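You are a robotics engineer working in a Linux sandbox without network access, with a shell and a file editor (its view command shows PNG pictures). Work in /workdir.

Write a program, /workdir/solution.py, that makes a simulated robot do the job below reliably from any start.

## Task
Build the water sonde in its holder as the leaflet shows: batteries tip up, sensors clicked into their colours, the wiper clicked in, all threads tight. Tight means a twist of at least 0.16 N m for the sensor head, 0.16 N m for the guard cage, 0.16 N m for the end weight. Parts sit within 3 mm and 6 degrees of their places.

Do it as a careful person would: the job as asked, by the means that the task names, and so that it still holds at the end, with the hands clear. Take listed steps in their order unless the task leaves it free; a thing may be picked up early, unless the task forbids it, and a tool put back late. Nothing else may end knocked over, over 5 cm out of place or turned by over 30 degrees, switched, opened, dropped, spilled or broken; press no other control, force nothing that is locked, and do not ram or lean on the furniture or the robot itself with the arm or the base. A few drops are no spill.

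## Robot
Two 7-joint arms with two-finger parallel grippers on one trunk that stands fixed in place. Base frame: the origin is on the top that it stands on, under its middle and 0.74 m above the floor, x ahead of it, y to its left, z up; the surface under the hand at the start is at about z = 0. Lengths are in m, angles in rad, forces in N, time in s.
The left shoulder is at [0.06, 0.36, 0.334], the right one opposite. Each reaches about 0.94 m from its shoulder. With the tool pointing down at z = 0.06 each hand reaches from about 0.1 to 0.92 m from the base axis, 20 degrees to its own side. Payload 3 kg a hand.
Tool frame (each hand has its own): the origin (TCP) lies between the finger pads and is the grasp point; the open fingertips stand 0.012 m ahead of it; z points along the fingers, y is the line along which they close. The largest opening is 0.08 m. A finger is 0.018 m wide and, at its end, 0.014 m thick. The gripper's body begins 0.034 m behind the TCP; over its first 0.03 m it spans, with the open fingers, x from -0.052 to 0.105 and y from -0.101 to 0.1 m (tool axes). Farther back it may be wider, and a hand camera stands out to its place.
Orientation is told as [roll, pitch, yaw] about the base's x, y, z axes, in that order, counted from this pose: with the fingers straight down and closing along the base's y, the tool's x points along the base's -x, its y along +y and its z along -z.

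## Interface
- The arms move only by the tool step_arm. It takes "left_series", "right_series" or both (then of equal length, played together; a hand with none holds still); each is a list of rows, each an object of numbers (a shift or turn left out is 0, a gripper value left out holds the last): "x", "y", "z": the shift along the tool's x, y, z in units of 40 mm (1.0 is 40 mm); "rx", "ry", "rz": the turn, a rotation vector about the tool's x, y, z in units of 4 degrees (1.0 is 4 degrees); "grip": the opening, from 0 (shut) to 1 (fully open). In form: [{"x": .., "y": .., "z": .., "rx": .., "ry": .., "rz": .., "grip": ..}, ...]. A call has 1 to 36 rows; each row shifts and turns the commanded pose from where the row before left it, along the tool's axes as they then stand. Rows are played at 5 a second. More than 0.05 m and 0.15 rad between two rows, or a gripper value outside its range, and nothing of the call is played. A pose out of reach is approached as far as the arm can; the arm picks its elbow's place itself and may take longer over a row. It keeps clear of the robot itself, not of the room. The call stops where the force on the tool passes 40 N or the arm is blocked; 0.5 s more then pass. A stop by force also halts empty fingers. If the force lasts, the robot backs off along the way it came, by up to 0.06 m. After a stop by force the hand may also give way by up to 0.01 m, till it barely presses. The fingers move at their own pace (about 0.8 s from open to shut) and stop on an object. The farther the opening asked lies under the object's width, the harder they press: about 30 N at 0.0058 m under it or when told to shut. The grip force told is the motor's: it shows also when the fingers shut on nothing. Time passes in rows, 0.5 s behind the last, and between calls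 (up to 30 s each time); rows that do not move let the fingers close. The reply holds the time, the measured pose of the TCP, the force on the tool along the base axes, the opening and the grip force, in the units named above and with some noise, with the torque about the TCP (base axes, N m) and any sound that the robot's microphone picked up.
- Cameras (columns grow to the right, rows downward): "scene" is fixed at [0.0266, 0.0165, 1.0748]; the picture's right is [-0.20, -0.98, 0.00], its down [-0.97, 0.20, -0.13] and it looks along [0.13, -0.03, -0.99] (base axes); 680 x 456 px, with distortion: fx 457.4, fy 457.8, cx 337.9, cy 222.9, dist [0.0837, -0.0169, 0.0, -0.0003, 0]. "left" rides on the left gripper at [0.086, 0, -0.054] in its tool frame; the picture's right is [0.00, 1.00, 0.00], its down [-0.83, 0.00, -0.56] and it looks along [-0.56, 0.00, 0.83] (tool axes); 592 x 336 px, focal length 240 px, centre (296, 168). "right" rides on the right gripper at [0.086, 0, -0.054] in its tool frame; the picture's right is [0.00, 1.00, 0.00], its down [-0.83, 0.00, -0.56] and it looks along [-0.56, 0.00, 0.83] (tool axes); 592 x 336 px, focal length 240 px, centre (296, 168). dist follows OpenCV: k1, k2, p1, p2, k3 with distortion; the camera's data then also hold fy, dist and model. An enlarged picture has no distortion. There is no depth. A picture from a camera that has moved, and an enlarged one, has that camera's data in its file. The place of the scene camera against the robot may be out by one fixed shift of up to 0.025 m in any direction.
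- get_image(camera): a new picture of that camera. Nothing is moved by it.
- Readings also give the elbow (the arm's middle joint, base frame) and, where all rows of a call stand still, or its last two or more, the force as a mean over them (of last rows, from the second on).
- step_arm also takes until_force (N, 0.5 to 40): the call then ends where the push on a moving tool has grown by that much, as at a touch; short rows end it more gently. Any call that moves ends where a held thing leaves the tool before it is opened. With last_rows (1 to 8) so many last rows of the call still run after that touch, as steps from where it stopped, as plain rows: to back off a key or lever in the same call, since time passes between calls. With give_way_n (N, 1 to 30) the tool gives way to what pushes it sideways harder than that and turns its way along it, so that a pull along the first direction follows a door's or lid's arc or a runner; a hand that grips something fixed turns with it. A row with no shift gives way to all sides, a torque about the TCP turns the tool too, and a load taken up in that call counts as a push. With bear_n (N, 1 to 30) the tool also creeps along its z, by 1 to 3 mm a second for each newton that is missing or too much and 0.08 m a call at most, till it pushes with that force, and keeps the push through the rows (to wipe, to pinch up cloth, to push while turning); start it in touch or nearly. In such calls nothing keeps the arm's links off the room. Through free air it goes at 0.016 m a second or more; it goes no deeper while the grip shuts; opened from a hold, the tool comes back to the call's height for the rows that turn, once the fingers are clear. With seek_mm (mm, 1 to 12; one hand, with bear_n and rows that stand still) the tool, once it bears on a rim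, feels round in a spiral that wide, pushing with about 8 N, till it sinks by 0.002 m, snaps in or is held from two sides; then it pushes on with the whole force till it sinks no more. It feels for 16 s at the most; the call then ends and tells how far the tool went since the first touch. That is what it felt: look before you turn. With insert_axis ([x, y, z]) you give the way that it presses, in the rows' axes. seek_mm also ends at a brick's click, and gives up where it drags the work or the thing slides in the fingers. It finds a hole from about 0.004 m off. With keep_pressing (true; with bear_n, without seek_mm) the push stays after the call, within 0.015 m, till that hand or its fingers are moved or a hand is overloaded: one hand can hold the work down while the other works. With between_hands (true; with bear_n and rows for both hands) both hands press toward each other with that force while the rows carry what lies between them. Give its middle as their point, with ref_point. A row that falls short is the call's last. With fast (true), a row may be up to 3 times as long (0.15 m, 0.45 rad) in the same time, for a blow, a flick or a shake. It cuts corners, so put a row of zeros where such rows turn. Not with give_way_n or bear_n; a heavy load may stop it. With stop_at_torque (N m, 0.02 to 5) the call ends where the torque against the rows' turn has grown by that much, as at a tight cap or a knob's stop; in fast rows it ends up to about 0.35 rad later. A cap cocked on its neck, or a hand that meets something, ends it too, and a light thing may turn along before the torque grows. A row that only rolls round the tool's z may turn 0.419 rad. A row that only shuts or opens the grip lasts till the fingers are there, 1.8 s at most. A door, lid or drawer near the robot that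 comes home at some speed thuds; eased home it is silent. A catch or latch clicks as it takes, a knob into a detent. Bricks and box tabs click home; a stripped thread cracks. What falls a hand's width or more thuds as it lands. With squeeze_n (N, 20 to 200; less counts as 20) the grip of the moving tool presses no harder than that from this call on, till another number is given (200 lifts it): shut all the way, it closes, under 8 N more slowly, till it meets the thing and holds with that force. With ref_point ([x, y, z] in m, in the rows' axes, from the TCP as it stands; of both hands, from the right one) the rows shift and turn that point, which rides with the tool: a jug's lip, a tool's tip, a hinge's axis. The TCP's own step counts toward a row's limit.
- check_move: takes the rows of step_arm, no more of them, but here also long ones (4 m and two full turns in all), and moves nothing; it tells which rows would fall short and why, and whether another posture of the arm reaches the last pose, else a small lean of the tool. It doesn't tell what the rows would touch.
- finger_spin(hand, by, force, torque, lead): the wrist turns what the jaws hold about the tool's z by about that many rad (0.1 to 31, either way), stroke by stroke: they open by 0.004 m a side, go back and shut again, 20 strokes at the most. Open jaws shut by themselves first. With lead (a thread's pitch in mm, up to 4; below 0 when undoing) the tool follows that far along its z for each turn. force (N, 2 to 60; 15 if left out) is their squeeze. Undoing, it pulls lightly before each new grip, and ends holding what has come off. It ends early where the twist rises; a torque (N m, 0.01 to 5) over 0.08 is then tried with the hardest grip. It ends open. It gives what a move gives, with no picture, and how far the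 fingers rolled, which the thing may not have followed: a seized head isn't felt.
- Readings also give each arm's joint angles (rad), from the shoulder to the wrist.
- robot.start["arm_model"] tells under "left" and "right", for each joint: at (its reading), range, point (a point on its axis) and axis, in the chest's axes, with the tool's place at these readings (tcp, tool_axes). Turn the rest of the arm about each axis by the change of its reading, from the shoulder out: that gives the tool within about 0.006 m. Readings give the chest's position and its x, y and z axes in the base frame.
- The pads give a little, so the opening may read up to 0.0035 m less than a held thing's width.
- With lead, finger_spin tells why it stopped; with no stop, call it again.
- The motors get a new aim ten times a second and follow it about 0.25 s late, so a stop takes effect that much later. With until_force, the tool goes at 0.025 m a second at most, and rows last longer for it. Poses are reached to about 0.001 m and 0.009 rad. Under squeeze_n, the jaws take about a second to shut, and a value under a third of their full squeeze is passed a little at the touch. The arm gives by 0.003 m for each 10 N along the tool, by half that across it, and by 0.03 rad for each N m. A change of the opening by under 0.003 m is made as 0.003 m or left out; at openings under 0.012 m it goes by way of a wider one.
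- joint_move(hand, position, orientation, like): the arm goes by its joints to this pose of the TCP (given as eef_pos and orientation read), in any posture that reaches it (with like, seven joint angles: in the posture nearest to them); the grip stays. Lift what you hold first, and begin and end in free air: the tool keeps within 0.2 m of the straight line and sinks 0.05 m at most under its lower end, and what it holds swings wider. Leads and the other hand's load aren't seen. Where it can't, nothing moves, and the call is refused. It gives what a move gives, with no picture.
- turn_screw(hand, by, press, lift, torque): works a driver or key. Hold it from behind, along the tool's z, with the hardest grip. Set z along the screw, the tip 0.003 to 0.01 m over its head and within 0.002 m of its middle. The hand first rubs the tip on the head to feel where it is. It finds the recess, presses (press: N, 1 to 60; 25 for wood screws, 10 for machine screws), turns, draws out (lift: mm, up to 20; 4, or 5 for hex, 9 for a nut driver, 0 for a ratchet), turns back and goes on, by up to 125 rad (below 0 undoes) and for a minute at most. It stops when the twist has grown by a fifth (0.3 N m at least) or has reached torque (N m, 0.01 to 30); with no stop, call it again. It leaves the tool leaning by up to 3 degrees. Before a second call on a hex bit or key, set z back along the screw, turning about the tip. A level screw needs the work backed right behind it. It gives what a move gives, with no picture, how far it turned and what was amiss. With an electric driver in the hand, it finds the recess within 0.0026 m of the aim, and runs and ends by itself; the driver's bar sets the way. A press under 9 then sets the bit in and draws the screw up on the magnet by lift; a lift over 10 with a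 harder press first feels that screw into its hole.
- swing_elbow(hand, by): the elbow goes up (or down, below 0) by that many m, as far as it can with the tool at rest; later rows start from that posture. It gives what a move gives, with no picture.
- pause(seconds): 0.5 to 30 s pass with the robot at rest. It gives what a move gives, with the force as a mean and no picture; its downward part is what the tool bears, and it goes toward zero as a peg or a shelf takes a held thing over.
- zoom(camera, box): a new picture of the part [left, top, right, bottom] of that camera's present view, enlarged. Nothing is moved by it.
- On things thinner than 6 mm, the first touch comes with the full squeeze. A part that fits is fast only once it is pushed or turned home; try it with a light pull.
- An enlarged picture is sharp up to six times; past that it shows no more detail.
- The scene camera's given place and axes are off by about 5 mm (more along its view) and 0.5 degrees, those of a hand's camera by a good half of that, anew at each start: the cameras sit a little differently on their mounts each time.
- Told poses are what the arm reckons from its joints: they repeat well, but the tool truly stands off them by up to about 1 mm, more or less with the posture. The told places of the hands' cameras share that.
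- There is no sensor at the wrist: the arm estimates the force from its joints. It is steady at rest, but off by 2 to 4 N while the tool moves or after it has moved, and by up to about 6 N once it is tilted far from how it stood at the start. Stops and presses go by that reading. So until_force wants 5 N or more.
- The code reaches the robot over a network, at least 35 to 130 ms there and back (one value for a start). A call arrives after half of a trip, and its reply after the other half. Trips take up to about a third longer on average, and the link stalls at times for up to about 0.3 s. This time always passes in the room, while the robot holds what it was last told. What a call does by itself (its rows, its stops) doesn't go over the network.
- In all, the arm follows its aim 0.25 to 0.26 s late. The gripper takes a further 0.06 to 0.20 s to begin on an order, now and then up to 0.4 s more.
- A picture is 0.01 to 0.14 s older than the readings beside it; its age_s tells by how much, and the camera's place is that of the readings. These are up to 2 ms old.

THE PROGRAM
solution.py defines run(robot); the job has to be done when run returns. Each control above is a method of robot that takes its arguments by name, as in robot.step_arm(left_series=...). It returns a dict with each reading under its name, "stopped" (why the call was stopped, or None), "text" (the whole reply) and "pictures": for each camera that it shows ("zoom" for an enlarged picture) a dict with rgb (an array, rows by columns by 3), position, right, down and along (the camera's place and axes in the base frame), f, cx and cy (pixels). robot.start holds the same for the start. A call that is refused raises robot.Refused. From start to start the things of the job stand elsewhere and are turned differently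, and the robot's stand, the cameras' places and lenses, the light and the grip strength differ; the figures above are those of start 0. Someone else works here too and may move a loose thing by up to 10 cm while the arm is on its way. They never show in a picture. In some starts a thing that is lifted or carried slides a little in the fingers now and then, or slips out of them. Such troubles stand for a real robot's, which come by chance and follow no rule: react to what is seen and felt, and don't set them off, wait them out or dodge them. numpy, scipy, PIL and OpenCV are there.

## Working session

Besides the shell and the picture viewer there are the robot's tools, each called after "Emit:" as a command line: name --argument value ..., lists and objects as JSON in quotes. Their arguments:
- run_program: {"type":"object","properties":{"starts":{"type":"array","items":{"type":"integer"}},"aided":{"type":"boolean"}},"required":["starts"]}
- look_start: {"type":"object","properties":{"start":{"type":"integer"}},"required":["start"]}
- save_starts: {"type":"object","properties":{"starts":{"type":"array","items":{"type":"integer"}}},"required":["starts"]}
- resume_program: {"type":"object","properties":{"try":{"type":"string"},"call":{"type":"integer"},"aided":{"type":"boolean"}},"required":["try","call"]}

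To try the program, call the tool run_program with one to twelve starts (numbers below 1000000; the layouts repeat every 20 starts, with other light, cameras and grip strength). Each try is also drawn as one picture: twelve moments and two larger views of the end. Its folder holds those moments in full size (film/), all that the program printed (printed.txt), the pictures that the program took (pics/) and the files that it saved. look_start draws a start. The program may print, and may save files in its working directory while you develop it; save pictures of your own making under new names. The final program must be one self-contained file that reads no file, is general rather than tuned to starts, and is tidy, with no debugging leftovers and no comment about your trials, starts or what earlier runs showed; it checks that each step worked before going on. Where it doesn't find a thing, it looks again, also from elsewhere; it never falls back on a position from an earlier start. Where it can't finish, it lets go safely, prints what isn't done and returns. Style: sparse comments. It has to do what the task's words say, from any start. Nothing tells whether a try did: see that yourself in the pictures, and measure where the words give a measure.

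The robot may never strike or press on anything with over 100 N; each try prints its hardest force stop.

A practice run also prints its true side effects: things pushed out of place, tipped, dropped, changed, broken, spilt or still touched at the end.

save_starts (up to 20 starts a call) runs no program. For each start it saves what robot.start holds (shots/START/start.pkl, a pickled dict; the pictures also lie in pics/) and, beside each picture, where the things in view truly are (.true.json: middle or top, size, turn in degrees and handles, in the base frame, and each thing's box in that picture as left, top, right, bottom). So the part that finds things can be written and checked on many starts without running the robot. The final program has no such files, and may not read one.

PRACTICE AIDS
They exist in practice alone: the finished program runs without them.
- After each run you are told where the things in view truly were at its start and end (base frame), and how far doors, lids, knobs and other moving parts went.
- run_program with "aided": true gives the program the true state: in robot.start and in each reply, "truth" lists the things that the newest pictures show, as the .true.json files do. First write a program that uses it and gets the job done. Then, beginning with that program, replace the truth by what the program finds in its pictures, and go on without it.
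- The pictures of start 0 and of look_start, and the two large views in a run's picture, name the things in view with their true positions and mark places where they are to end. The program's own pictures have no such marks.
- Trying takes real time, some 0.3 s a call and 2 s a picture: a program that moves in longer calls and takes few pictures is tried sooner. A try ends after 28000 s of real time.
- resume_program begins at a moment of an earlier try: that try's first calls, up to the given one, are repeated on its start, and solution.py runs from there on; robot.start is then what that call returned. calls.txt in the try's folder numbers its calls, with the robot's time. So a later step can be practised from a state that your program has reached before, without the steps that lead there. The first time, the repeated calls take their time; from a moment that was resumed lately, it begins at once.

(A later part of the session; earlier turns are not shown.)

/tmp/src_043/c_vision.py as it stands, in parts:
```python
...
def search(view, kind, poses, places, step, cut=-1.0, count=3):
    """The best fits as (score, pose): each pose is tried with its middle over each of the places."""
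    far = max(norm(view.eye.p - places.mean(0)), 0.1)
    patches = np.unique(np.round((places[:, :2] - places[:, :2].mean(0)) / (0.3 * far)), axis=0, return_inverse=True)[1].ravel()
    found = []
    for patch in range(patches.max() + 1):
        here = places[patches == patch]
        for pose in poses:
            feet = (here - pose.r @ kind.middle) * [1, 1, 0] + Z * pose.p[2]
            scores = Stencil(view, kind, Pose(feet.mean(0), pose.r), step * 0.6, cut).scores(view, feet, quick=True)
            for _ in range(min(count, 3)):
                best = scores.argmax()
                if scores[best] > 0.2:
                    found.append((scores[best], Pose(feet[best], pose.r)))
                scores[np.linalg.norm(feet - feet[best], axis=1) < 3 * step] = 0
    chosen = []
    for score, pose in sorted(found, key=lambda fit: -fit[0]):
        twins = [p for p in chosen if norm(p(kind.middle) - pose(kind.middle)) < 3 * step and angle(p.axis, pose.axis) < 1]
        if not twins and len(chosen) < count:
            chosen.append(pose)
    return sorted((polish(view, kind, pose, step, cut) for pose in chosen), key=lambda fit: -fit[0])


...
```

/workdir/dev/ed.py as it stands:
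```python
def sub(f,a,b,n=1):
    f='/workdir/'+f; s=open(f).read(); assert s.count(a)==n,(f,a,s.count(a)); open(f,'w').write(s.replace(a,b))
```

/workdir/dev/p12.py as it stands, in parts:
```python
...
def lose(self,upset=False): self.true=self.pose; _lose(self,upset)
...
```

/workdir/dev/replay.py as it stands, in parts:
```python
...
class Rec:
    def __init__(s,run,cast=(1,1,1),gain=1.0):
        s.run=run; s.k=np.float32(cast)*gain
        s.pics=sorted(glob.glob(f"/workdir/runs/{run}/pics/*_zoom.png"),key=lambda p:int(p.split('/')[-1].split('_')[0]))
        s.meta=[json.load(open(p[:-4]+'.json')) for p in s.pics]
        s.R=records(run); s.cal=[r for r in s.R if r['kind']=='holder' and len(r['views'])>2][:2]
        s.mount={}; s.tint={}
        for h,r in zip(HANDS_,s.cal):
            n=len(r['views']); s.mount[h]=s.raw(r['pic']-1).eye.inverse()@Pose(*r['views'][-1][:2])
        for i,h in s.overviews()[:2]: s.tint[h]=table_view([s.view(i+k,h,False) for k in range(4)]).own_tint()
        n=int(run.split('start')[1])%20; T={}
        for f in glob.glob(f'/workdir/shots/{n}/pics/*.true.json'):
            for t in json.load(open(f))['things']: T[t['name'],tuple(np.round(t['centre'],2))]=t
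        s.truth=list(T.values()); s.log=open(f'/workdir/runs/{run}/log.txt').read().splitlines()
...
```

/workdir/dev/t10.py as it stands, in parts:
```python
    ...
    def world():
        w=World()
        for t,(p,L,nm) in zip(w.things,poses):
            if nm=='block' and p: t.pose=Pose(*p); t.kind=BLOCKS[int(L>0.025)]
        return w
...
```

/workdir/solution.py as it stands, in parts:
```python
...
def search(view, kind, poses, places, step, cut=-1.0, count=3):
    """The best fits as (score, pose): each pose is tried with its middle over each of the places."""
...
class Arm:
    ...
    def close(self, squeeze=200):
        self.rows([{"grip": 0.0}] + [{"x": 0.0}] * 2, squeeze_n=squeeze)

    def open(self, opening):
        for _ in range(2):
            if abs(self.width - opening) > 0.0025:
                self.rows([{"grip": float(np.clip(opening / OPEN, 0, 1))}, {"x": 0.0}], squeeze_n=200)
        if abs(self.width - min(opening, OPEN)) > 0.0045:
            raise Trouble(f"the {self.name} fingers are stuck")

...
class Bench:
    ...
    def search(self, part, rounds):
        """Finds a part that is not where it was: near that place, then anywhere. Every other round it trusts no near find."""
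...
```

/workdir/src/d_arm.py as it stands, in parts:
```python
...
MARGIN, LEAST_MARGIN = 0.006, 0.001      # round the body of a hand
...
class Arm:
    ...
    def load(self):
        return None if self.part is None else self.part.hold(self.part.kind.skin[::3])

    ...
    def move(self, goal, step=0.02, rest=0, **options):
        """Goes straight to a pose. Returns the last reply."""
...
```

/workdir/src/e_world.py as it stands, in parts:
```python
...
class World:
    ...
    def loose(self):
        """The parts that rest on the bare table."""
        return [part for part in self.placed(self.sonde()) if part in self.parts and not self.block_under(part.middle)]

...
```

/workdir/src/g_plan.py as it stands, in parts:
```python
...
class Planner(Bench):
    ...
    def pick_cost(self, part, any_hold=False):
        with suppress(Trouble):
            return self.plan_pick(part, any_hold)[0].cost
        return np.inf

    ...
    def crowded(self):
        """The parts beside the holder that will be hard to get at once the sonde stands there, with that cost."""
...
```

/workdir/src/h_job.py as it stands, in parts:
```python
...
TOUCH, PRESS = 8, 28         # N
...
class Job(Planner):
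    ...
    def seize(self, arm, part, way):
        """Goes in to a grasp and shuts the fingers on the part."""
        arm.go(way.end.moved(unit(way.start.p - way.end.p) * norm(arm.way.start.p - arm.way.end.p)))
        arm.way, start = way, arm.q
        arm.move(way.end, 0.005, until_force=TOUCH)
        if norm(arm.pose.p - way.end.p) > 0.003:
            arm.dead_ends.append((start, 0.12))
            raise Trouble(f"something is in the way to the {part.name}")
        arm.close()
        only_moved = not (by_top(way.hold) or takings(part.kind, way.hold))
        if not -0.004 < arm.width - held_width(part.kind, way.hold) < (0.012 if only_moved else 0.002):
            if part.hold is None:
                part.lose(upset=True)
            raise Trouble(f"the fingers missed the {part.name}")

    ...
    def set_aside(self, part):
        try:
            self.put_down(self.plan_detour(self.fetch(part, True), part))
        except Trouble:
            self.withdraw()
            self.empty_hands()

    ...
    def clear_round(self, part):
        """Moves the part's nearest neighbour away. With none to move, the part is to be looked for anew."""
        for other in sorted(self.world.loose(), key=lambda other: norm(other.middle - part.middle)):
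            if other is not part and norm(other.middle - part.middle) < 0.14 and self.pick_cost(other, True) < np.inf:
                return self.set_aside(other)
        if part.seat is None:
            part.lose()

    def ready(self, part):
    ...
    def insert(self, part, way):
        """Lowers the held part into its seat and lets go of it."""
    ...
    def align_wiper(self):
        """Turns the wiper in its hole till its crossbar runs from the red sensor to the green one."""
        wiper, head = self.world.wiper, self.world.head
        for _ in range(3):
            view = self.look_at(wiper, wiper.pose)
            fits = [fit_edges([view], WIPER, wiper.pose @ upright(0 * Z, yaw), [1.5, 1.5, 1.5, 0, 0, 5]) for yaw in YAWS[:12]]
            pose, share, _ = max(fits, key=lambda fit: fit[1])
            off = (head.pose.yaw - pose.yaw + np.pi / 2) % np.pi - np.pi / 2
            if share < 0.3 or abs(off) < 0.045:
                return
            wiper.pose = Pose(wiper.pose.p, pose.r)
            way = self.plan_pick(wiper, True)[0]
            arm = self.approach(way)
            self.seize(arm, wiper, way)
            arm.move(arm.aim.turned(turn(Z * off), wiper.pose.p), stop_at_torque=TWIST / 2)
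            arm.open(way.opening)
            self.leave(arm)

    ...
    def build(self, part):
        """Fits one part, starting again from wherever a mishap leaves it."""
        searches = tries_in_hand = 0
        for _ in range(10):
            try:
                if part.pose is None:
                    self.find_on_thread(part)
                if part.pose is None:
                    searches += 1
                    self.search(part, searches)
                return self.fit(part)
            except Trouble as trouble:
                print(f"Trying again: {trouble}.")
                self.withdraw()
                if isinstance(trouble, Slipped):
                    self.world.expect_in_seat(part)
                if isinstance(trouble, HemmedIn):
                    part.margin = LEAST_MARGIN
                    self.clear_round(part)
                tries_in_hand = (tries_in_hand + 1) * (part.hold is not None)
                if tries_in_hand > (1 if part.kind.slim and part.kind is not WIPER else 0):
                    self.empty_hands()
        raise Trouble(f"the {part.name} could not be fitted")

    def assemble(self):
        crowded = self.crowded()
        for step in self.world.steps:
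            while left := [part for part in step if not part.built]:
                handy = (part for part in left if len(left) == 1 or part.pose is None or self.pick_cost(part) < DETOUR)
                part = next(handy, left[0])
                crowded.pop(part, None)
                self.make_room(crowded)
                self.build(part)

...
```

```bash
cd /workdir && cat /tmp/a.txt; python3 - <<'EOF'
import sys; sys.path.insert(0,'dev')
from ed import sub
sub('src/h_job.py','''        """Moves the part's nearest neighbour away. With none to move, the part is to be looked for anew."""
''','''        """Moves the part's nearest neighbour away. Returns whether there was one to move."""
''')
sub('src/h_job.py','''                return self.set_aside(other)
        if part.seat is None:
            part.lose()
''','''                self.set_aside(other)
                return True
        return False
''')
sub('src/h_job.py','''                    part.margin = LEAST_MARGIN
                    self.clear_round(part)
''','''                    part.margin = LEAST_MARGIN
                    if not self.clear_round(part) and part.seat is None:
                        part.lose()
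''')
sub('src/h_job.py','''        crowded = self.crowded()
''','''        crowded = self.crowded()
        for part in [part for part, later in crowded.items() if later == np.inf]:
            for _ in range(2):
                if part in self.world.loose() and self.pick_cost(part, True) == np.inf:
                    self.clear_round(part)
''')
EOF
export OMP_NUM_THREADS=1 OPENBLAS_NUM_THREADS=1; timeout 560 python3 dev/p12.py 2007; cat /tmp/a.txt
```

```text
2004 OK cpu 40 moved wiper. 
2006 OK cpu 26 moved wiper. 
2021 OK cpu 27 moved wiper. 
2035 OK cpu 42 moved wiper. 
2047 OK cpu 81 moved wiper. 
2007 OK cpu 37 moved battery. moved wiper. 
2004 OK cpu 40 moved wiper. 
2006 OK cpu 26 moved wiper. 
2021 OK cpu 27 moved wiper. 
2035 OK cpu 42 moved wiper. 
2047 OK cpu 81 moved wiper. 
```

```bash
cd /workdir && python3 - <<'EOF'
import sys; sys.path.insert(0,'dev')
from ed import sub
sub('src/h_job.py','''            self.seize(arm, wiper, way)
            arm.move(arm.aim.turned''','''            arm.move(way.end, 0.005, until_force=TOUCH)
            arm.close()
            arm.move(arm.aim.turned''')
EOF
python3 dev/build.py && python3 - <<'EOF'
import ast,re,collections
s=open('/workdir/solution.py').read(); t=ast.parse(s)
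words=collections.Counter(re.findall(r'[A-Za-z_]\w*',s))
names=set()
for n in ast.walk(t):
    if isinstance(n,(ast.FunctionDef,ast.ClassDef)): names.add(n.name)
    elif isinstance(n,ast.Name) and isinstance(n.ctx,ast.Store): names.add(n.id)
    elif isinstance(n,ast.Attribute) and isinstance(n.ctx,ast.Store): names.add(n.attr)
    elif isinstance(n,ast.alias): names.add((n.asname or n.name).split('.')[0])
    elif isinstance(n,ast.arg): names.add(n.arg)
print('used once:',[n for n in names if words[n]<2])
for f in ast.walk(t):
    if isinstance(f,ast.FunctionDef):
        st={n.id for n in ast.walk(f) if isinstance(n,ast.Name) and isinstance(n.ctx,ast.Store)}|{a.arg for a in f.args.args}
        ld={n.id for n in ast.walk(f) if isinstance(n,ast.Name) and isinstance(n.ctx,ast.Load)}
        if u:=st-ld-{'_','self','cls'}: print(f.name,u)
print('longest',sorted(len(l) for l in s.splitlines())[-8:])
print([l.strip() for l in s.splitlines() if re.search(r'truth|open\(.*["\']|pickle|debug|trial|TODO',l)])
print(sum('#' in l for l in s.splitlines()),'comment lines')
EOF
sed -n 1,40p solution.py
```

```text
2094 lines
used once: ['__post_init__', '__call__', '__matmul__']
search {'score'}
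edges {'eye'}
longest [132, 132, 132, 135, 138, 138, 138, 139]
[]
43 comment lines
"""Builds the water sonde in its holder. Lengths are in m unless a table says mm."""
import copy
import itertools
from contextlib import contextmanager, suppress
from dataclasses import dataclass, replace
from functools import cached_property

import cv2
import numpy as np
from scipy.sparse.csgraph import dijkstra
from scipy.spatial import cKDTree
from scipy.spatial.transform import Rotation

MM = 0.001
X, Y, Z = np.eye(3)
DOWN = np.diag([-1.0, 1.0, -1.0])
HANDS = ("left", "right")


class Trouble(Exception):
    """A step did not work; it may be tried again."""


def unit(v):
    return v / np.maximum(np.linalg.norm(v, axis=-1, keepdims=True), 1e-12)


def norm(v):
    return float(np.linalg.norm(v))


def turn(vector):
    return Rotation.from_rotvec(vector).as_matrix()


def rotvec(matrix):
    return Rotation.from_matrix(matrix).as_rotvec()


def angle(a, b):
```

```bash
cd /workdir && sed -i 's/    for score, pose in sorted(found, key=lambda fit: -fit\[0\]):/    for _, pose in sorted(found, key=lambda fit: -fit[0]):/' src/c_vision.py && python3 dev/build.py && rm -rf /tmp/src_046 && cp -r src /tmp/src_046 && md5sum solution.py
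```

```text
2094 lines
6e4362648cbec28c33d3f84a11f4fade  solution.py
```

Emit:
run_program --starts '[500,502,507,508,509,511,512,513,514,516,517,518]' --aided false

```text
start 500: the program ran to its end; ended at 1254 s after 693 calls; force stops 0; side effects: none; picture: runs/046_start500/film.png
truly, at the start (base frame, m): battery housing middle [0.111, 0.22, 0.037], turned -62.0 degrees; green battery middle [0.226, 0.195, 0.025], turned -17.0 degrees; green battery middle [0.426, -0.026, 0.025], turned -160.0 degrees; green battery middle [0.451, 0.222, 0.025], turned -110.0 degrees; green battery middle [0.374, 0.037, 0.025], turned -11.0 degrees; drying capsule middle [0.266, 0.25, 0.036], turned -89.0 degrees; sensor head middle [0.126, 0.12, 0.029], turned -100.0 degrees; acidity sensor middle [0.345, -0.163, 0.032], turned -118.0 degrees; conductivity sensor middle [0.373, -0.229, 0.036], turned -118.0 degrees; oxygen sensor middle [0.324, -0.203, 0.04], turned -118.0 degrees; turbidity sensor middle [0.394, -0.189, 0.044], turned -118.0 degrees; wiper middle [0.2, -0.373, 0.006], turned 138.0 degrees; guard cage middle [0.134, 0.018, 0.029], turned 8.0 degrees; end weight middle [0.357, 0.116, 0.01], turned -92.0 degrees; leaflet middle [0.584, -0.036, 0.133], turned -93.0 degrees; cell block middle [0.265, 0.295, 0.012], turned -89.0 degrees
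truly, at the end (base frame, m): battery housing middle [0.28, 0.0, 0.045], turned -90.0 degrees; green battery middle [0.265, 0.0, 0.073], turned -170.0 degrees; green battery middle [0.279, -0.016, 0.073], turned -124.0 degrees; sensor head middle [0.28, 0.0, 0.099], turned -76.0 degrees; acidity sensor middle [0.284, -0.016, 0.144], turned -13.0 degrees; conductivity sensor middle [0.296, 0.004, 0.148], turned 1.0 degrees; oxygen sensor middle [0.276, 0.016, 0.152], turned -58.0 degrees; turbidity sensor middle [0.264, -0.004, 0.156], turned -29.0 degrees; wiper middle [0.28, 0.0, 0.164], turned 104.0 degrees; guard cage middle [0.28, 0.0, 0.165], turned -173.0 degrees; end weight middle [0.28, 0.0, 0.218], turned -107.0 degrees
Trying again: the guard cage has its plain end down.
The sonde is built.

start 502: the program ran to its end; ended at 1235 s after 648 calls; force stops 1, the hardest at 40 N; side effects: none; picture: runs/046_start502/film.png
truly, at the start (base frame, m): battery housing middle [0.409, 0.059, 0.037], turned -65.0 degrees; green battery middle [0.134, 0.111, 0.025], turned 10.0 degrees; green battery middle [0.307, 0.175, 0.025], turned -96.0 degrees; green battery middle [0.34, 0.133, 0.025], turned -35.0 degrees; green battery middle [0.403, 0.159, 0.025], turned 26.0 degrees; drying capsule middle [0.297, 0.32, 0.036], turned -97.0 degrees; sensor head middle [0.106, 0.189, 0.029], turned 84.0 degrees; acidity sensor middle [0.249, -0.183, 0.032], turned -100.0 degrees; conductivity sensor middle [0.296, -0.237, 0.036], turned -100.0 degrees; oxygen sensor middle [0.241, -0.227, 0.04], turned -100.0 degrees; turbidity sensor middle [0.304, -0.193, 0.044], turned -100.0 degrees; wiper middle [0.275, -0.348, 0.006], turned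 -89.0 degrees; guard cage middle [0.405, -0.124, 0.029], turned 94.0 degrees; end weight middle [0.108, 0.045, 0.01], turned -169.0 degrees; leaflet middle [0.586, 0.078, 0.133], turned -88.0 degrees; sample bottle middle [0.66, -0.37, 0.068], turned -107.0 degrees
truly, at the end (base frame, m): battery housing middle [0.28, 0.05, 0.045], turned -90.0 degrees; sensor head middle [0.28, 0.05, 0.099], turned 16.0 degrees; acidity sensor middle [0.296, 0.054, 0.144], turned 66.0 degrees; conductivity sensor middle [0.276, 0.065, 0.148], turned 10.0 degrees; turbidity sensor middle [0.285, 0.034, 0.156], turned 21.0 degrees; wiper middle [0.28, 0.05, 0.164], turned -163.0 degrees; guard cage middle [0.28, 0.05, 0.165], turned -45.0 degrees; end weight middle [0.28, 0.05, 0.218], turned -137.0 degrees
Trying again: the battery left the right hand.
The sonde is built.

start 507: the program ran to its end; ended at 1317 s after 682 calls; force stops 0; side effects: none; picture: runs/046_start507/film.png
truly, at the start (base frame, m): battery housing middle [0.496, 0.12, 0.037], turned -33.0 degrees; green battery middle [0.205, 0.166, 0.025], turned -88.0 degrees; green battery middle [0.27, 0.369, 0.025], turned 8.0 degrees; green battery middle [0.206, -0.006, 0.025], turned 108.0 degrees; green battery middle [0.259, 0.042, 0.025], turned -102.0 degrees; drying capsule middle [0.481, 0.259, 0.036], turned -103.0 degrees; sensor head middle [0.299, 0.177, 0.029], turned 1.0 degrees; acidity sensor middle [0.294, -0.142, 0.032], turned -89.0 degrees; conductivity sensor middle [0.351, -0.186, 0.036], turned -89.0 degrees; oxygen sensor middle [0.295, -0.187, 0.04], turned -89.0 degrees; turbidity sensor middle [0.35, -0.141, 0.044], turned -89.0 degrees; wiper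 middle [0.287, -0.007, 0.006], turned 136.0 degrees; guard cage middle [0.406, -0.044, 0.029], turned 22.0 degrees; end weight middle [0.211, -0.335, 0.01], turned 53.0 degrees; leaflet middle [0.681, 0.083, 0.133], turned -88.0 degrees; sample bottle middle [0.76, -0.37, 0.068], turned -107.0 degrees
truly, at the end (base frame, m): battery housing middle [0.38, 0.05, 0.045], turned 1.0 degrees; sensor head middle [0.38, 0.05, 0.099], turned -43.0 degrees; acidity sensor middle [0.392, 0.039, 0.144], turned -162.0 degrees; conductivity sensor middle [0.391, 0.062, 0.148], turned 48.0 degrees; turbidity sensor middle [0.369, 0.038, 0.156], turned 3.0 degrees; wiper middle [0.38, 0.05, 0.164], turned 136.0 degrees; guard cage middle [0.38, 0.05, 0.165], turned -92.0 degrees; end weight middle [0.38, 0.05, 0.218], turned -8.0 degrees
Trying again: the right arm finds no way.
Trying again: the guard cage has its plain end down.
The sonde is built.

start 508: the program ran to its end; ended at 1276 s after 682 calls; force stops 0; side effects: none; picture: runs/046_start508/film.png
truly, at the start (base frame, m): battery housing middle [0.343, -0.089, 0.037], turned 121.0 degrees; green battery middle [0.21, 0.159, 0.025], turned 70.0 degrees; green battery middle [0.382, 0.161, 0.025], turned 66.0 degrees; green battery middle [0.146, 0.137, 0.025], turned 45.0 degrees; green battery middle [0.357, 0.416, 0.025], turned 154.0 degrees; drying capsule middle [0.246, 0.261, 0.036], turned -89.0 degrees; sensor head middle [0.277, 0.155, 0.029], turned 98.0 degrees; acidity sensor middle [0.242, -0.245, 0.032], turned -90.0 degrees; conductivity sensor middle [0.298, -0.29, 0.036], turned -90.0 degrees; oxygen sensor middle [0.242, -0.29, 0.04], turned -90.0 degrees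; turbidity sensor middle [0.298, -0.245, 0.044], turned -90.0 degrees; wiper middle [0.142, 0.042, 0.006], turned -48.0 degrees; guard cage middle [0.155, -0.212, 0.029], turned 79.0 degrees; end weight middle [0.393, -0.222, 0.01], turned -129.0 degrees; leaflet middle [0.551, 0.059, 0.133], turned -83.0 degrees; sensor block middle [0.27, -0.29, 0.015], turned -90.0 degrees
truly, at the end (base frame, m): battery housing middle [0.28, 0.0, 0.045], turned -179.0 degrees; sensor head middle [0.28, 0.0, 0.099], turned -178.0 degrees; acidity sensor middle [0.263, -0.001, 0.144], turned 32.0 degrees; conductivity sensor middle [0.281, -0.017, 0.148], turned 107.0 degrees; turbidity sensor middle [0.279, 0.016, 0.156], turned -43.0 degrees; wiper middle [0.28, 0.0, 0.164], turned -178.0 degrees; guard cage middle [0.28, 0.0, 0.165], turned 77.0 degrees; end weight middle [0.28, 0.0, 0.218], turned -157.0 degrees
Trying again: something is in the way to the sensor head.
Trying again: the sensor head is not where it was.
Trying again: the guard cage has its plain end down.
The sonde is built.

start 509: the program ran to its end; ended at 1271 s after 704 calls; force stops 0; side effects: none; picture: runs/046_start509/film.png
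truly, at the start (base frame, m): battery housing middle [0.451, 0.158, 0.037], turned 52.0 degrees; green battery middle [0.516, 0.364, 0.025], turned 16.0 degrees; green battery middle [0.364, 0.189, 0.025], turned -114.0 degrees; green battery middle [0.499, 0.323, 0.025], turned -152.0 degrees; green battery middle [0.298, 0.289, 0.025], turned -61.0 degrees; drying capsule middle [0.414, 0.253, 0.036], turned -76.0 degrees; sensor head middle [0.235, 0.07, 0.029], turned 35.0 degrees; acidity sensor middle [0.392, -0.125, 0.032], turned -96.0 degrees; conductivity sensor middle [0.443, -0.176, 0.036], turned -96.0 degrees; oxygen sensor middle [0.387, -0.17, 0.04], turned -96.0 degrees; turbidity sensor middle [0.447, -0.131, 0.044], turned -96.0 degrees; wiper middle [0.145, -0.222, 0.006], turned 123.0 degrees; guard cage middle [0.503, -0.023, 0.029], turned -141.0 degrees; end weight middle [0.372, -0.41, 0.01], turned 0.0 degrees; sensor block middle [0.415, -0.173, 0.015], turned -96.0 degrees; cell block middle [0.402, 0.297, 0.012], turned -76.0 degrees
truly, at the end (base frame, m): battery housing middle [0.38, 0.05, 0.045], turned 1.0 degrees; green battery middle [0.365, 0.05, 0.073], turned 34.0 degrees; green battery middle [0.38, 0.065, 0.073], turned -145.0 degrees; sensor head middle [0.38, 0.05, 0.099], turned 47.0 degrees; acidity sensor middle [0.391, 0.062, 0.144], turned 160.0 degrees; conductivity sensor middle [0.368, 0.061, 0.148], turned 129.0 degrees; oxygen sensor middle [0.369, 0.038, 0.152], turned 40.0 degrees; wiper middle [0.38, 0.05, 0.164], turned -134.0 degrees; guard cage middle [0.38, 0.05, 0.165], turned 107.0 degrees; end weight middle [0.38, 0.05, 0.218], turned 34.0 degrees
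Trying again: the guard cage has its plain end down.
The sonde is built.

start 511: the program ran to its end; ended at 1263 s after 665 calls; force stops 1, the hardest at 50 N; side effects: none; picture: runs/046_start511/film.png
truly, at the start (base frame, m): battery housing middle [0.196, 0.054, 0.037], turned -114.0 degrees; green battery middle [0.185, 0.177, 0.025], turned -135.0 degrees; green battery middle [0.245, 0.191, 0.025], turned -47.0 degrees; green battery middle [0.584, 0.142, 0.025], turned -50.0 degrees; green battery middle [0.464, 0.149, 0.025], turned -109.0 degrees; drying capsule middle [0.37, 0.135, 0.036], turned -90.0 degrees; sensor head middle [0.261, -0.12, 0.029], turned 153.0 degrees; acidity sensor middle [0.224, -0.355, 0.032], turned -63.0 degrees; conductivity sensor middle [0.295, -0.369, 0.036], turned -63.0 degrees; oxygen sensor middle [0.245, -0.395, 0.04], turned -63.0 degrees; turbidity sensor middle [0.274, -0.329, 0.044], turned -63.0 degrees; wiper middle [0.469, -0.358, 0.006], turned -173.0 degrees; guard cage middle [0.508, -0.101, 0.029], turned 70.0 degrees; end weight middle [0.336, -0.25, 0.01], turned 174.0 degrees; leaflet middle [0.682, -0.097, 0.133], turned -91.0 degrees; cell block middle [0.37, 0.18, 0.012], turned -90.0 degrees
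truly, at the end (base frame, m): battery housing middle [0.38, -0.1, 0.045], turned -179.0 degrees; green battery middle [0.379, -0.085, 0.073], turned -123.0 degrees; green battery middle [0.365, -0.101, 0.073], turned 103.0 degrees; sensor head middle [0.38, -0.1, 0.099], turned 152.0 degrees; acidity sensor middle [0.365, -0.092, 0.144], turned 57.0 degrees; conductivity sensor middle [0.372, -0.115, 0.148], turned 72.0 degrees; oxygen sensor middle [0.395, -0.108, 0.152], turned 105.0 degrees; turbidity sensor middle [0.388, -0.085, 0.156], turned 14.0 degrees; wiper middle [0.38, -0.1, 0.164], turned 151.0 degrees; guard cage middle [0.38, -0.1, 0.165], turned 171.0 degrees; end weight middle [0.38, -0.1, 0.218], turned -157.0 degrees
Trying again: the guard cage has its plain end down.
The sonde is built.

start 512: the program ran to its end; ended at 1121 s after 623 calls; force stops 0; side effects: none; picture: runs/046_start512/film.png
truly, at the start (base frame, m): battery housing middle [0.492, 0.176, 0.037], turned 78.0 degrees; green battery middle [0.494, 0.29, 0.025], turned 137.0 degrees; green battery middle [0.471, 0.114, 0.025], turned -43.0 degrees; green battery middle [0.427, 0.181, 0.025], turned 51.0 degrees; green battery middle [0.464, -0.052, 0.025], turned -173.0 degrees; drying capsule middle [0.324, 0.331, 0.036], turned -113.0 degrees; sensor head middle [0.181, 0.184, 0.029], turned 119.0 degrees; acidity sensor middle [0.341, -0.113, 0.032], turned -90.0 degrees; conductivity sensor middle [0.397, -0.158, 0.036], turned -90.0 degrees; oxygen sensor middle [0.341, -0.158, 0.04], turned -90.0 degrees; turbidity sensor middle [0.397, -0.113, 0.044], turned -90.0 degrees; wiper middle [0.485, -0.249, 0.006], turned -116.0 degrees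; guard cage middle [0.267, -0.357, 0.029], turned -122.0 degrees; end weight middle [0.228, -0.21, 0.01], turned -156.0 degrees; sensor block middle [0.369, -0.158, 0.015], turned -90.0 degrees; sample bottle middle [0.76, -0.37, 0.068], turned -107.0 degrees
truly, at the end (base frame, m): battery housing middle [0.38, 0.05, 0.045], turned 91.0 degrees; sensor head middle [0.38, 0.05, 0.099], turned 136.0 degrees; acidity sensor middle [0.368, 0.061, 0.144], turned -89.0 degrees; conductivity sensor middle [0.369, 0.038, 0.148], turned -148.0 degrees; oxygen sensor middle [0.392, 0.038, 0.152], turned -150.0 degrees; turbidity sensor middle [0.391, 0.062, 0.156], turned -15.0 degrees; wiper middle [0.38, 0.05, 0.164], turned -45.0 degrees; guard cage middle [0.38, 0.05, 0.165], turned -179.0 degrees; end weight middle [0.38, 0.05, 0.218], turned -95.0 degrees
The sonde is built.

start 513: the program ran to its end; ended at 1166 s after 631 calls; force stops 0; side effects: none; picture: runs/046_start513/film.png
truly, at the start (base frame, m): battery housing middle [0.408, -0.051, 0.037], turned -125.0 degrees; green battery middle [0.155, 0.243, 0.025], turned -85.0 degrees; green battery middle [0.433, 0.088, 0.025], turned 76.0 degrees; green battery middle [0.359, 0.186, 0.025], turned -163.0 degrees; green battery middle [0.158, -0.017, 0.025], turned -143.0 degrees; drying capsule middle [0.256, 0.175, 0.036], turned -87.0 degrees; sensor head middle [0.323, 0.071, 0.029], turned 82.0 degrees; acidity sensor middle [0.142, -0.194, 0.032], turned -70.0 degrees; conductivity sensor middle [0.21, -0.218, 0.036], turned -70.0 degrees; oxygen sensor middle [0.157, -0.237, 0.04], turned -70.0 degrees; turbidity sensor middle [0.195, -0.175, 0.044], turned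 -70.0 degrees; wiper middle [0.428, -0.186, 0.006], turned 151.0 degrees; guard cage middle [0.381, -0.349, 0.029], turned -125.0 degrees; end weight middle [0.34, -0.17, 0.01], turned -65.0 degrees; leaflet middle [0.591, 0.033, 0.133], turned -89.0 degrees; sample bottle middle [0.66, -0.47, 0.068], turned -107.0 degrees
truly, at the end (base frame, m): battery housing middle [0.28, -0.05, 0.045], turned -179.0 degrees; sensor head middle [0.28, -0.05, 0.099], turned 32.0 degrees; acidity sensor middle [0.294, -0.041, 0.144], turned -83.0 degrees; oxygen sensor middle [0.266, -0.059, 0.152], turned -23.0 degrees; turbidity sensor middle [0.289, -0.064, 0.156], turned -144.0 degrees; wiper middle [0.28, -0.05, 0.164], turned -149.0 degrees; guard cage middle [0.28, -0.05, 0.165], turned 81.0 degrees; end weight middle [0.28, -0.05, 0.218], turned -64.0 degrees
The sonde is built.

start 514: the program ran to its end; ended at 1170 s after 637 calls; force stops 0; side effects: none; picture: runs/046_start514/film.png
truly, at the start (base frame, m): battery housing middle [0.5, 0.143, 0.037], turned 9.0 degrees; green battery middle [0.512, 0.203, 0.025], turned 28.0 degrees; green battery middle [0.515, -0.049, 0.025], turned 34.0 degrees; green battery middle [0.177, 0.172, 0.025], turned 117.0 degrees; green battery middle [0.35, 0.432, 0.025], turned 66.0 degrees; drying capsule middle [0.388, 0.229, 0.036], turned -95.0 degrees; sensor head middle [0.377, -0.137, 0.029], turned -128.0 degrees; acidity sensor middle [0.232, -0.186, 0.032], turned -103.0 degrees; conductivity sensor middle [0.276, -0.243, 0.036], turned -103.0 degrees; oxygen sensor middle [0.221, -0.23, 0.04], turned -103.0 degrees; turbidity sensor middle [0.286, -0.199, 0.044], turned -103.0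 degrees; wiper middle [0.388, -0.371, 0.006], turned -139.0 degrees; guard cage middle [0.33, 0.158, 0.029], turned 127.0 degrees; end weight middle [0.262, 0.039, 0.01], turned -78.0 degrees; leaflet middle [0.689, -0.042, 0.133], turned -94.0 degrees; cell block middle [0.392, 0.274, 0.012], turned -95.0 degrees
truly, at the end (base frame, m): battery housing middle [0.38, 0.0, 0.045], turned 1.0 degrees; sensor head middle [0.38, 0.0, 0.099], turned -134.0 degrees; acidity sensor middle [0.368, -0.012, 0.144], turned 77.0 degrees; conductivity sensor middle [0.392, -0.012, 0.148], turned 47.0 degrees; oxygen sensor middle [0.391, 0.012, 0.152], turned -28.0 degrees; turbidity sensor middle [0.368, 0.011, 0.156], turned -28.0 degrees; wiper middle [0.38, 0.0, 0.164], turned 46.0 degrees; guard cage middle [0.38, 0.0, 0.165], turned -44.0 degrees; end weight middle [0.38, 0.0, 0.218], turned -92.0 degrees
Trying again: the fingers missed the wiper.
The sonde is built.

start 516: the program ran to its end; ended at 1970 s after 1153 calls; force stops 1, the hardest at 40 N; side effects: none; picture: runs/046_start516/film.png
truly, at the start (base frame, m): battery housing middle [0.455, 0.181, 0.037], turned 134.0 degrees; green battery middle [0.264, 0.23, 0.025], turned 24.0 degrees; green battery middle [0.277, 0.086, 0.025], turned 117.0 degrees; green battery middle [0.29, 0.309, 0.025], turned -74.0 degrees; green battery middle [0.383, 0.182, 0.025], turned 173.0 degrees; drying capsule middle [0.388, 0.28, 0.036], turned -90.0 degrees; sensor head middle [0.225, 0.011, 0.029], turned -64.0 degrees; acidity sensor middle [0.428, -0.22, 0.032], turned -95.0 degrees; conductivity sensor middle [0.48, -0.269, 0.036], turned -95.0 degrees; oxygen sensor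 middle [0.424, -0.265, 0.04], turned -95.0 degrees; turbidity sensor middle [0.484, -0.224, 0.044], turned -95.0 degrees; wiper middle [0.304, -0.238, 0.006], turned 88.0 degrees; guard cage middle [0.46, -0.02, 0.029], turned -160.0 degrees; end weight middle [0.349, -0.14, 0.01], turned 64.0 degrees; leaflet middle [0.688, 0.026, 0.133], turned -89.0 degrees; sensor block middle [0.452, -0.267, 0.015], turned -95.0 degrees
truly, at the end (base frame, m): battery housing middle [0.38, 0.05, 0.045], turned 90.0 degrees; sensor head middle [0.38, 0.05, 0.099], turned -105.0 degrees; acidity sensor middle [0.376, 0.034, 0.144], turned 10.0 degrees; conductivity sensor middle [0.396, 0.046, 0.148], turned 69.0 degrees; oxygen sensor middle [0.385, 0.066, 0.152], turned -36.0 degrees; turbidity sensor middle [0.365, 0.054, 0.156], turned -35.0 degrees; wiper middle [0.556, -0.449, 0.047], turned 3.0 degrees; guard cage middle [0.46, -0.02, 0.029], turned -160.0 degrees; end weight middle [0.349, -0.14, 0.01], turned 64.0 degrees
Trying again: the wiper does not go in.
Trying again: the wiper is not where it was.
Trying again: the wiper is not where it was.
Trying again: the wiper is not where it was.
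Trying again: the wiper is not where it was.
Trying again: the wiper is not where it was.
Trying again: the wiper is not where it was.
Trying again: the wiper is nowhere to be seen.
Trying again: the wiper is not where it was.
Trying again: the wiper is not where it was.
Stopped: the wiper could not be fitted.
Not done: wiper, guard cage, end weight.

start 517: the program ran to its end; ended at 1230 s after 664 calls; force stops 0; side effects: none; picture: runs/046_start517/film.png
truly, at the start (base frame, m): battery housing middle [0.495, 0.216, 0.037], turned -106.0 degrees; green battery middle [0.277, 0.24, 0.025], turned 157.0 degrees; green battery middle [0.29, 0.327, 0.025], turned -5.0 degrees; green battery middle [0.314, 0.158, 0.025], turned 38.0 degrees; green battery middle [0.4, 0.415, 0.025], turned 147.0 degrees; drying capsule middle [0.374, 0.231, 0.036], turned -96.0 degrees; sensor head middle [0.233, 0.143, 0.029], turned -111.0 degrees; acidity sensor middle [0.387, -0.195, 0.032], turned -70.0 degrees; conductivity sensor middle [0.455, -0.218, 0.036], turned -70.0 degrees; oxygen sensor middle [0.403, -0.237, 0.04], turned -70.0 degrees; turbidity sensor middle [0.44, -0.176, 0.044], turned -70.0 degrees; wiper middle [0.529, -0.045, 0.006], turned -161.0 degrees; guard cage middle [0.119, -0.097, 0.029], turned 111.0 degrees; end weight middle [0.536, -0.373, 0.01], turned 28.0 degrees; cell block middle [0.378, 0.276, 0.012], turned -96.0 degrees; leaflet middle [0.692, 0.02, 0.133], turned -92.0 degrees
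truly, at the end (base frame, m): battery housing middle [0.38, 0.05, 0.045], turned -89.0 degrees; green battery middle [0.365, 0.049, 0.073], turned 132.0 degrees; sensor head middle [0.38, 0.05, 0.099], turned -164.0 degrees; acidity sensor middle [0.364, 0.045, 0.144], turned 52.0 degrees; conductivity sensor middle [0.385, 0.034, 0.148], turned 116.0 degrees; oxygen sensor middle [0.396, 0.055, 0.152], turned -24.0 degrees; turbidity sensor middle [0.375, 0.066, 0.156], turned -24.0 degrees; wiper middle [0.38, 0.05, 0.164], turned 18.0 degrees; guard cage middle [0.38, 0.05, 0.165], turned 132.0 degrees; end weight middle [0.38, 0.05, 0.218], turned 104.0 degrees
The sonde is built.

start 518: the program ran to its end; ended at 1200 s after 633 calls; force stops 0; side effects: none; picture: runs/046_start518/film.png
truly, at the start (base frame, m): battery housing middle [0.245, -0.063, 0.037], turned 8.0 degrees; green battery middle [0.535, 0.335, 0.025], turned -71.0 degrees; green battery middle [0.491, 0.225, 0.025], turned -33.0 degrees; green battery middle [0.369, 0.146, 0.025], turned 24.0 degrees; green battery middle [0.25, -0.004, 0.025], turned -110.0 degrees; drying capsule middle [0.287, 0.235, 0.036], turned -112.0 degrees; sensor head middle [0.43, 0.229, 0.029], turned -14.0 degrees; acidity sensor middle [0.289, -0.268, 0.032], turned -120.0 degrees; conductivity sensor middle [0.314, -0.335, 0.036], turned -120.0 degrees; oxygen sensor middle [0.266, -0.307, 0.04], turned -120.0 degrees; turbidity sensor middle [0.337, -0.297, 0.044], turned -120.0 degrees; wiper middle [0.453, -0.134, 0.006], turned 74.0 degrees; guard cage middle [0.487, 0.056, 0.029], turned -71.0 degrees; end weight middle [0.315, -0.171, 0.01], turned 34.0 degrees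; leaflet middle [0.683, 0.052, 0.133], turned -86.0 degrees; sensor block middle [0.29, -0.321, 0.015], turned -120.0 degrees
truly, at the end (base frame, m): battery housing middle [0.38, 0.0, 0.045], turned 1.0 degrees; sensor head middle [0.38, 0.0, 0.099], turned -29.0 degrees; acidity sensor middle [0.394, -0.008, 0.144], turned 31.0 degrees; conductivity sensor middle [0.388, 0.014, 0.148], turned -29.0 degrees; oxygen sensor middle [0.366, 0.008, 0.152], turned -15.0 degrees; turbidity sensor middle [0.372, -0.014, 0.156], turned 60.0 degrees; wiper middle [0.38, 0.0, 0.164], turned 151.0 degrees; guard cage middle [0.38, 0.0, 0.165], turned -150.0 degrees; end weight middle [0.38, 0.0, 0.218], turned 51.0 degrees
The sonde is built.
```

```bash
cd /workdir && ls runs/046_start516/pics/*_zoom.png | sed 's/.*\///; s/_zoom.png//' | sort -n | awk '$1>380 && $1<700' | tr '\n' ' '; echo; python3 - <<'EOF'
import glob,json
for f in sorted(glob.glob('/workdir/runs/046_start516/pics/*_zoom.json'),key=lambda s:int(s.split('/')[-1].split('_')[0])):
    n=int(f.split('/')[-1].split('_')[0])
    if 420<n<600:
        d=json.load(open(f)); print(n,[round(x*1e3) for x in d['position']],round(d['f']),end=' | ')
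EOF
```

```text
383 391 394 414 422 426 443 451 454 469 483 484 497 500 504 530 553 556 559 566 567 568 569 576 577 578 579 586 587 588 589 597 598 599 600 606 607 608 609 614 615 616 617 624 625 626 627 634 635 636 637 646 649 650 651 652 659 660 661 662 669 670 671 672 680 681 682 683 689 690 691 692 697 698 699 
422 [360, 151, 316] 380 | 426 [361, 155, 253] 433 | 443 [438, -148, 228] 798 | 451 [276, 54, 332] 371 | 454 [273, 55, 259] 416 | 469 [211, -236, 163] 422 | 483 [286, 205, 318] 793 | 484 [456, 302, 131] 443 | 497 [360, -33, 361] 347 | 500 [360, -34, 283] 376 | 504 [360, -34, 282] 376 | 530 [361, -34, 282] 373 | 553 [474, -450, 263] 700 | 556 [358, -449, 385] 473 | 559 [464, -627, 385] 491 | 566 [298, 270, 650] 591 | 567 [298, 270, 650] 591 | 568 [298, 270, 650] 591 | 569 [298, 270, 650] 591 | 576 [300, -270, 650] 591 | 577 [300, -270, 650] 591 | 578 [300, -270, 650] 591 | 579 [300, -270, 650] 591 | 586 [450, 50, 550] 591 | 587 [450, 50, 550] 591 | 588 [450, 50, 550] 591 | 589 [450, 50, 550] 591 | 597 [450, -50, 550] 591 | 598 [450, -50, 550] 591 | 599 [450, -50, 550] 591 | 
```

```bash
cd /workdir && md5sum solution.py && ls runs/046_start516 && cat runs/046_start516/printed.txt | tail -30 && ls runs/046_start516/pics | grep png | tr '\n' ' ' | tail -c 1500 && cat dev/load.py
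```

```text
6e4362648cbec28c33d3f84a11f4fade  solution.py
calls.txt
film
film.png
pics
printed.txt
solution.py
Trying again: the wiper does not go in.
Trying again: the wiper is not where it was.
Trying again: the wiper is not where it was.
Trying again: the wiper is not where it was.
Trying again: the wiper is not where it was.
Trying again: the wiper is not where it was.
Trying again: the wiper is not where it was.
Trying again: the wiper is nowhere to be seen.
Trying again: the wiper is not where it was.
Trying again: the wiper is not where it was.
Stopped: the wiper could not be fitted.
Not done: wiper, guard cage, end weight.
.png 708_zoom.png 709_zoom.png 710_zoom.png 717_zoom.png 718_zoom.png 719_zoom.png 720_zoom.png 724_zoom.png 733_zoom.png 736_zoom.png 739_zoom.png 740_zoom.png 741_zoom.png 742_zoom.png 749_zoom.png 750_zoom.png 751_zoom.png 752_zoom.png 759_zoom.png 760_zoom.png 761_zoom.png 762_zoom.png 769_zoom.png 770_zoom.png 771_zoom.png 772_zoom.png 779_zoom.png 780_zoom.png 781_zoom.png 782_zoom.png 787_zoom.png 788_zoom.png 789_zoom.png 790_zoom.png 795_zoom.png 804_zoom.png 805_zoom.png 806_zoom.png 807_zoom.png 814_zoom.png 815_zoom.png 816_zoom.png 817_zoom.png 824_zoom.png 825_zoom.png 826_zoom.png 827_zoom.png 834_zoom.png 835_zoom.png 836_zoom.png 837_zoom.png 843_zoom.png 844_zoom.png 845_zoom.png 846_zoom.png 851_zoom.png 852_zoom.png 853_zoom.png 854_zoom.png 861_zoom.png 862_zoom.png 863_zoom.png 864_zoom.png 871_zoom.png 872_zoom.png 873_zoom.png 874_zoom.png 877_zoom.png 886_zoom.png 889_zoom.png 892_zoom.png 893_zoom.png 894_zoom.png 895_zoom.png 902_zoom.png 903_zoom.png 904_zoom.png 905_zoom.png 912_zoom.png 913_zoom.png 914_zoom.png 915_zoom.png 922_zoom.png 923_zoom.png 924_zoom.png 925_zoom.png 931_zoom.png 932_zoom.png 933_zoom.png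 934_zoom.png 939_zoom.png 940_zoom.png 941_zoom.png 942_zoom.png 949_zoom.png 950_zoom.png 951_zoom.png 952_zoom.png 959_zoom.png 960_zoom.png 961_zoom.png 962_zoom.png 965_zoom.png 973_zoom.png 974_zoom.png 975_zoom.png 976_zoom.png 984_zoom.png 985_zoom.png 986_zoom.png 987_zoom.png 994_zoom.png 995_zoom.png 996_zoom.png 997_zoom.png import pickle,time,glob,sys
for f in sorted(glob.glob('/workdir/src/[a-z]_*.py')): exec(compile(open(f).read(),f,'exec'))
np.set_printoptions(precision=1,suppress=True,linewidth=160)
def sheet(ims,cols=3,sc=1,name='m'):
    H=max(i.shape[0] for i in ims);W=max(i.shape[1] for i in ims)
    o=np.zeros((-(-len(ims)//cols)*H,cols*W,3),'u1')
    for k,i in enumerate(ims): o[k//cols*H:k//cols*H+i.shape[0],k%cols*W:k%cols*W+i.shape[1]]=i
    cv2.imwrite(f'/workdir/v/{name}.png',cv2.resize(o,None,fx=sc,fy=sc,interpolation=cv2.INTER_AREA))
def draw(im,view,kind,pose,col=(0,0,255),r=12):
    pts,_=outline(view,kind,pose)
    for p in view.project(pose(pts)): cv2.circle(im,tuple((p*16).astype(int).tolist()),r,col,-1,cv2.LINE_AA,4)
def classes(v):
    cols=np.array([(90,140,90),(0,0,0),(220,220,220),(255,60,0),(0,255,0),(0,0,255),(0,255,255),(0,140,255)])
    return ((v.odds[:-1].T/255.)@cols).reshape(*v.rgb.shape).astype('u1')
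```

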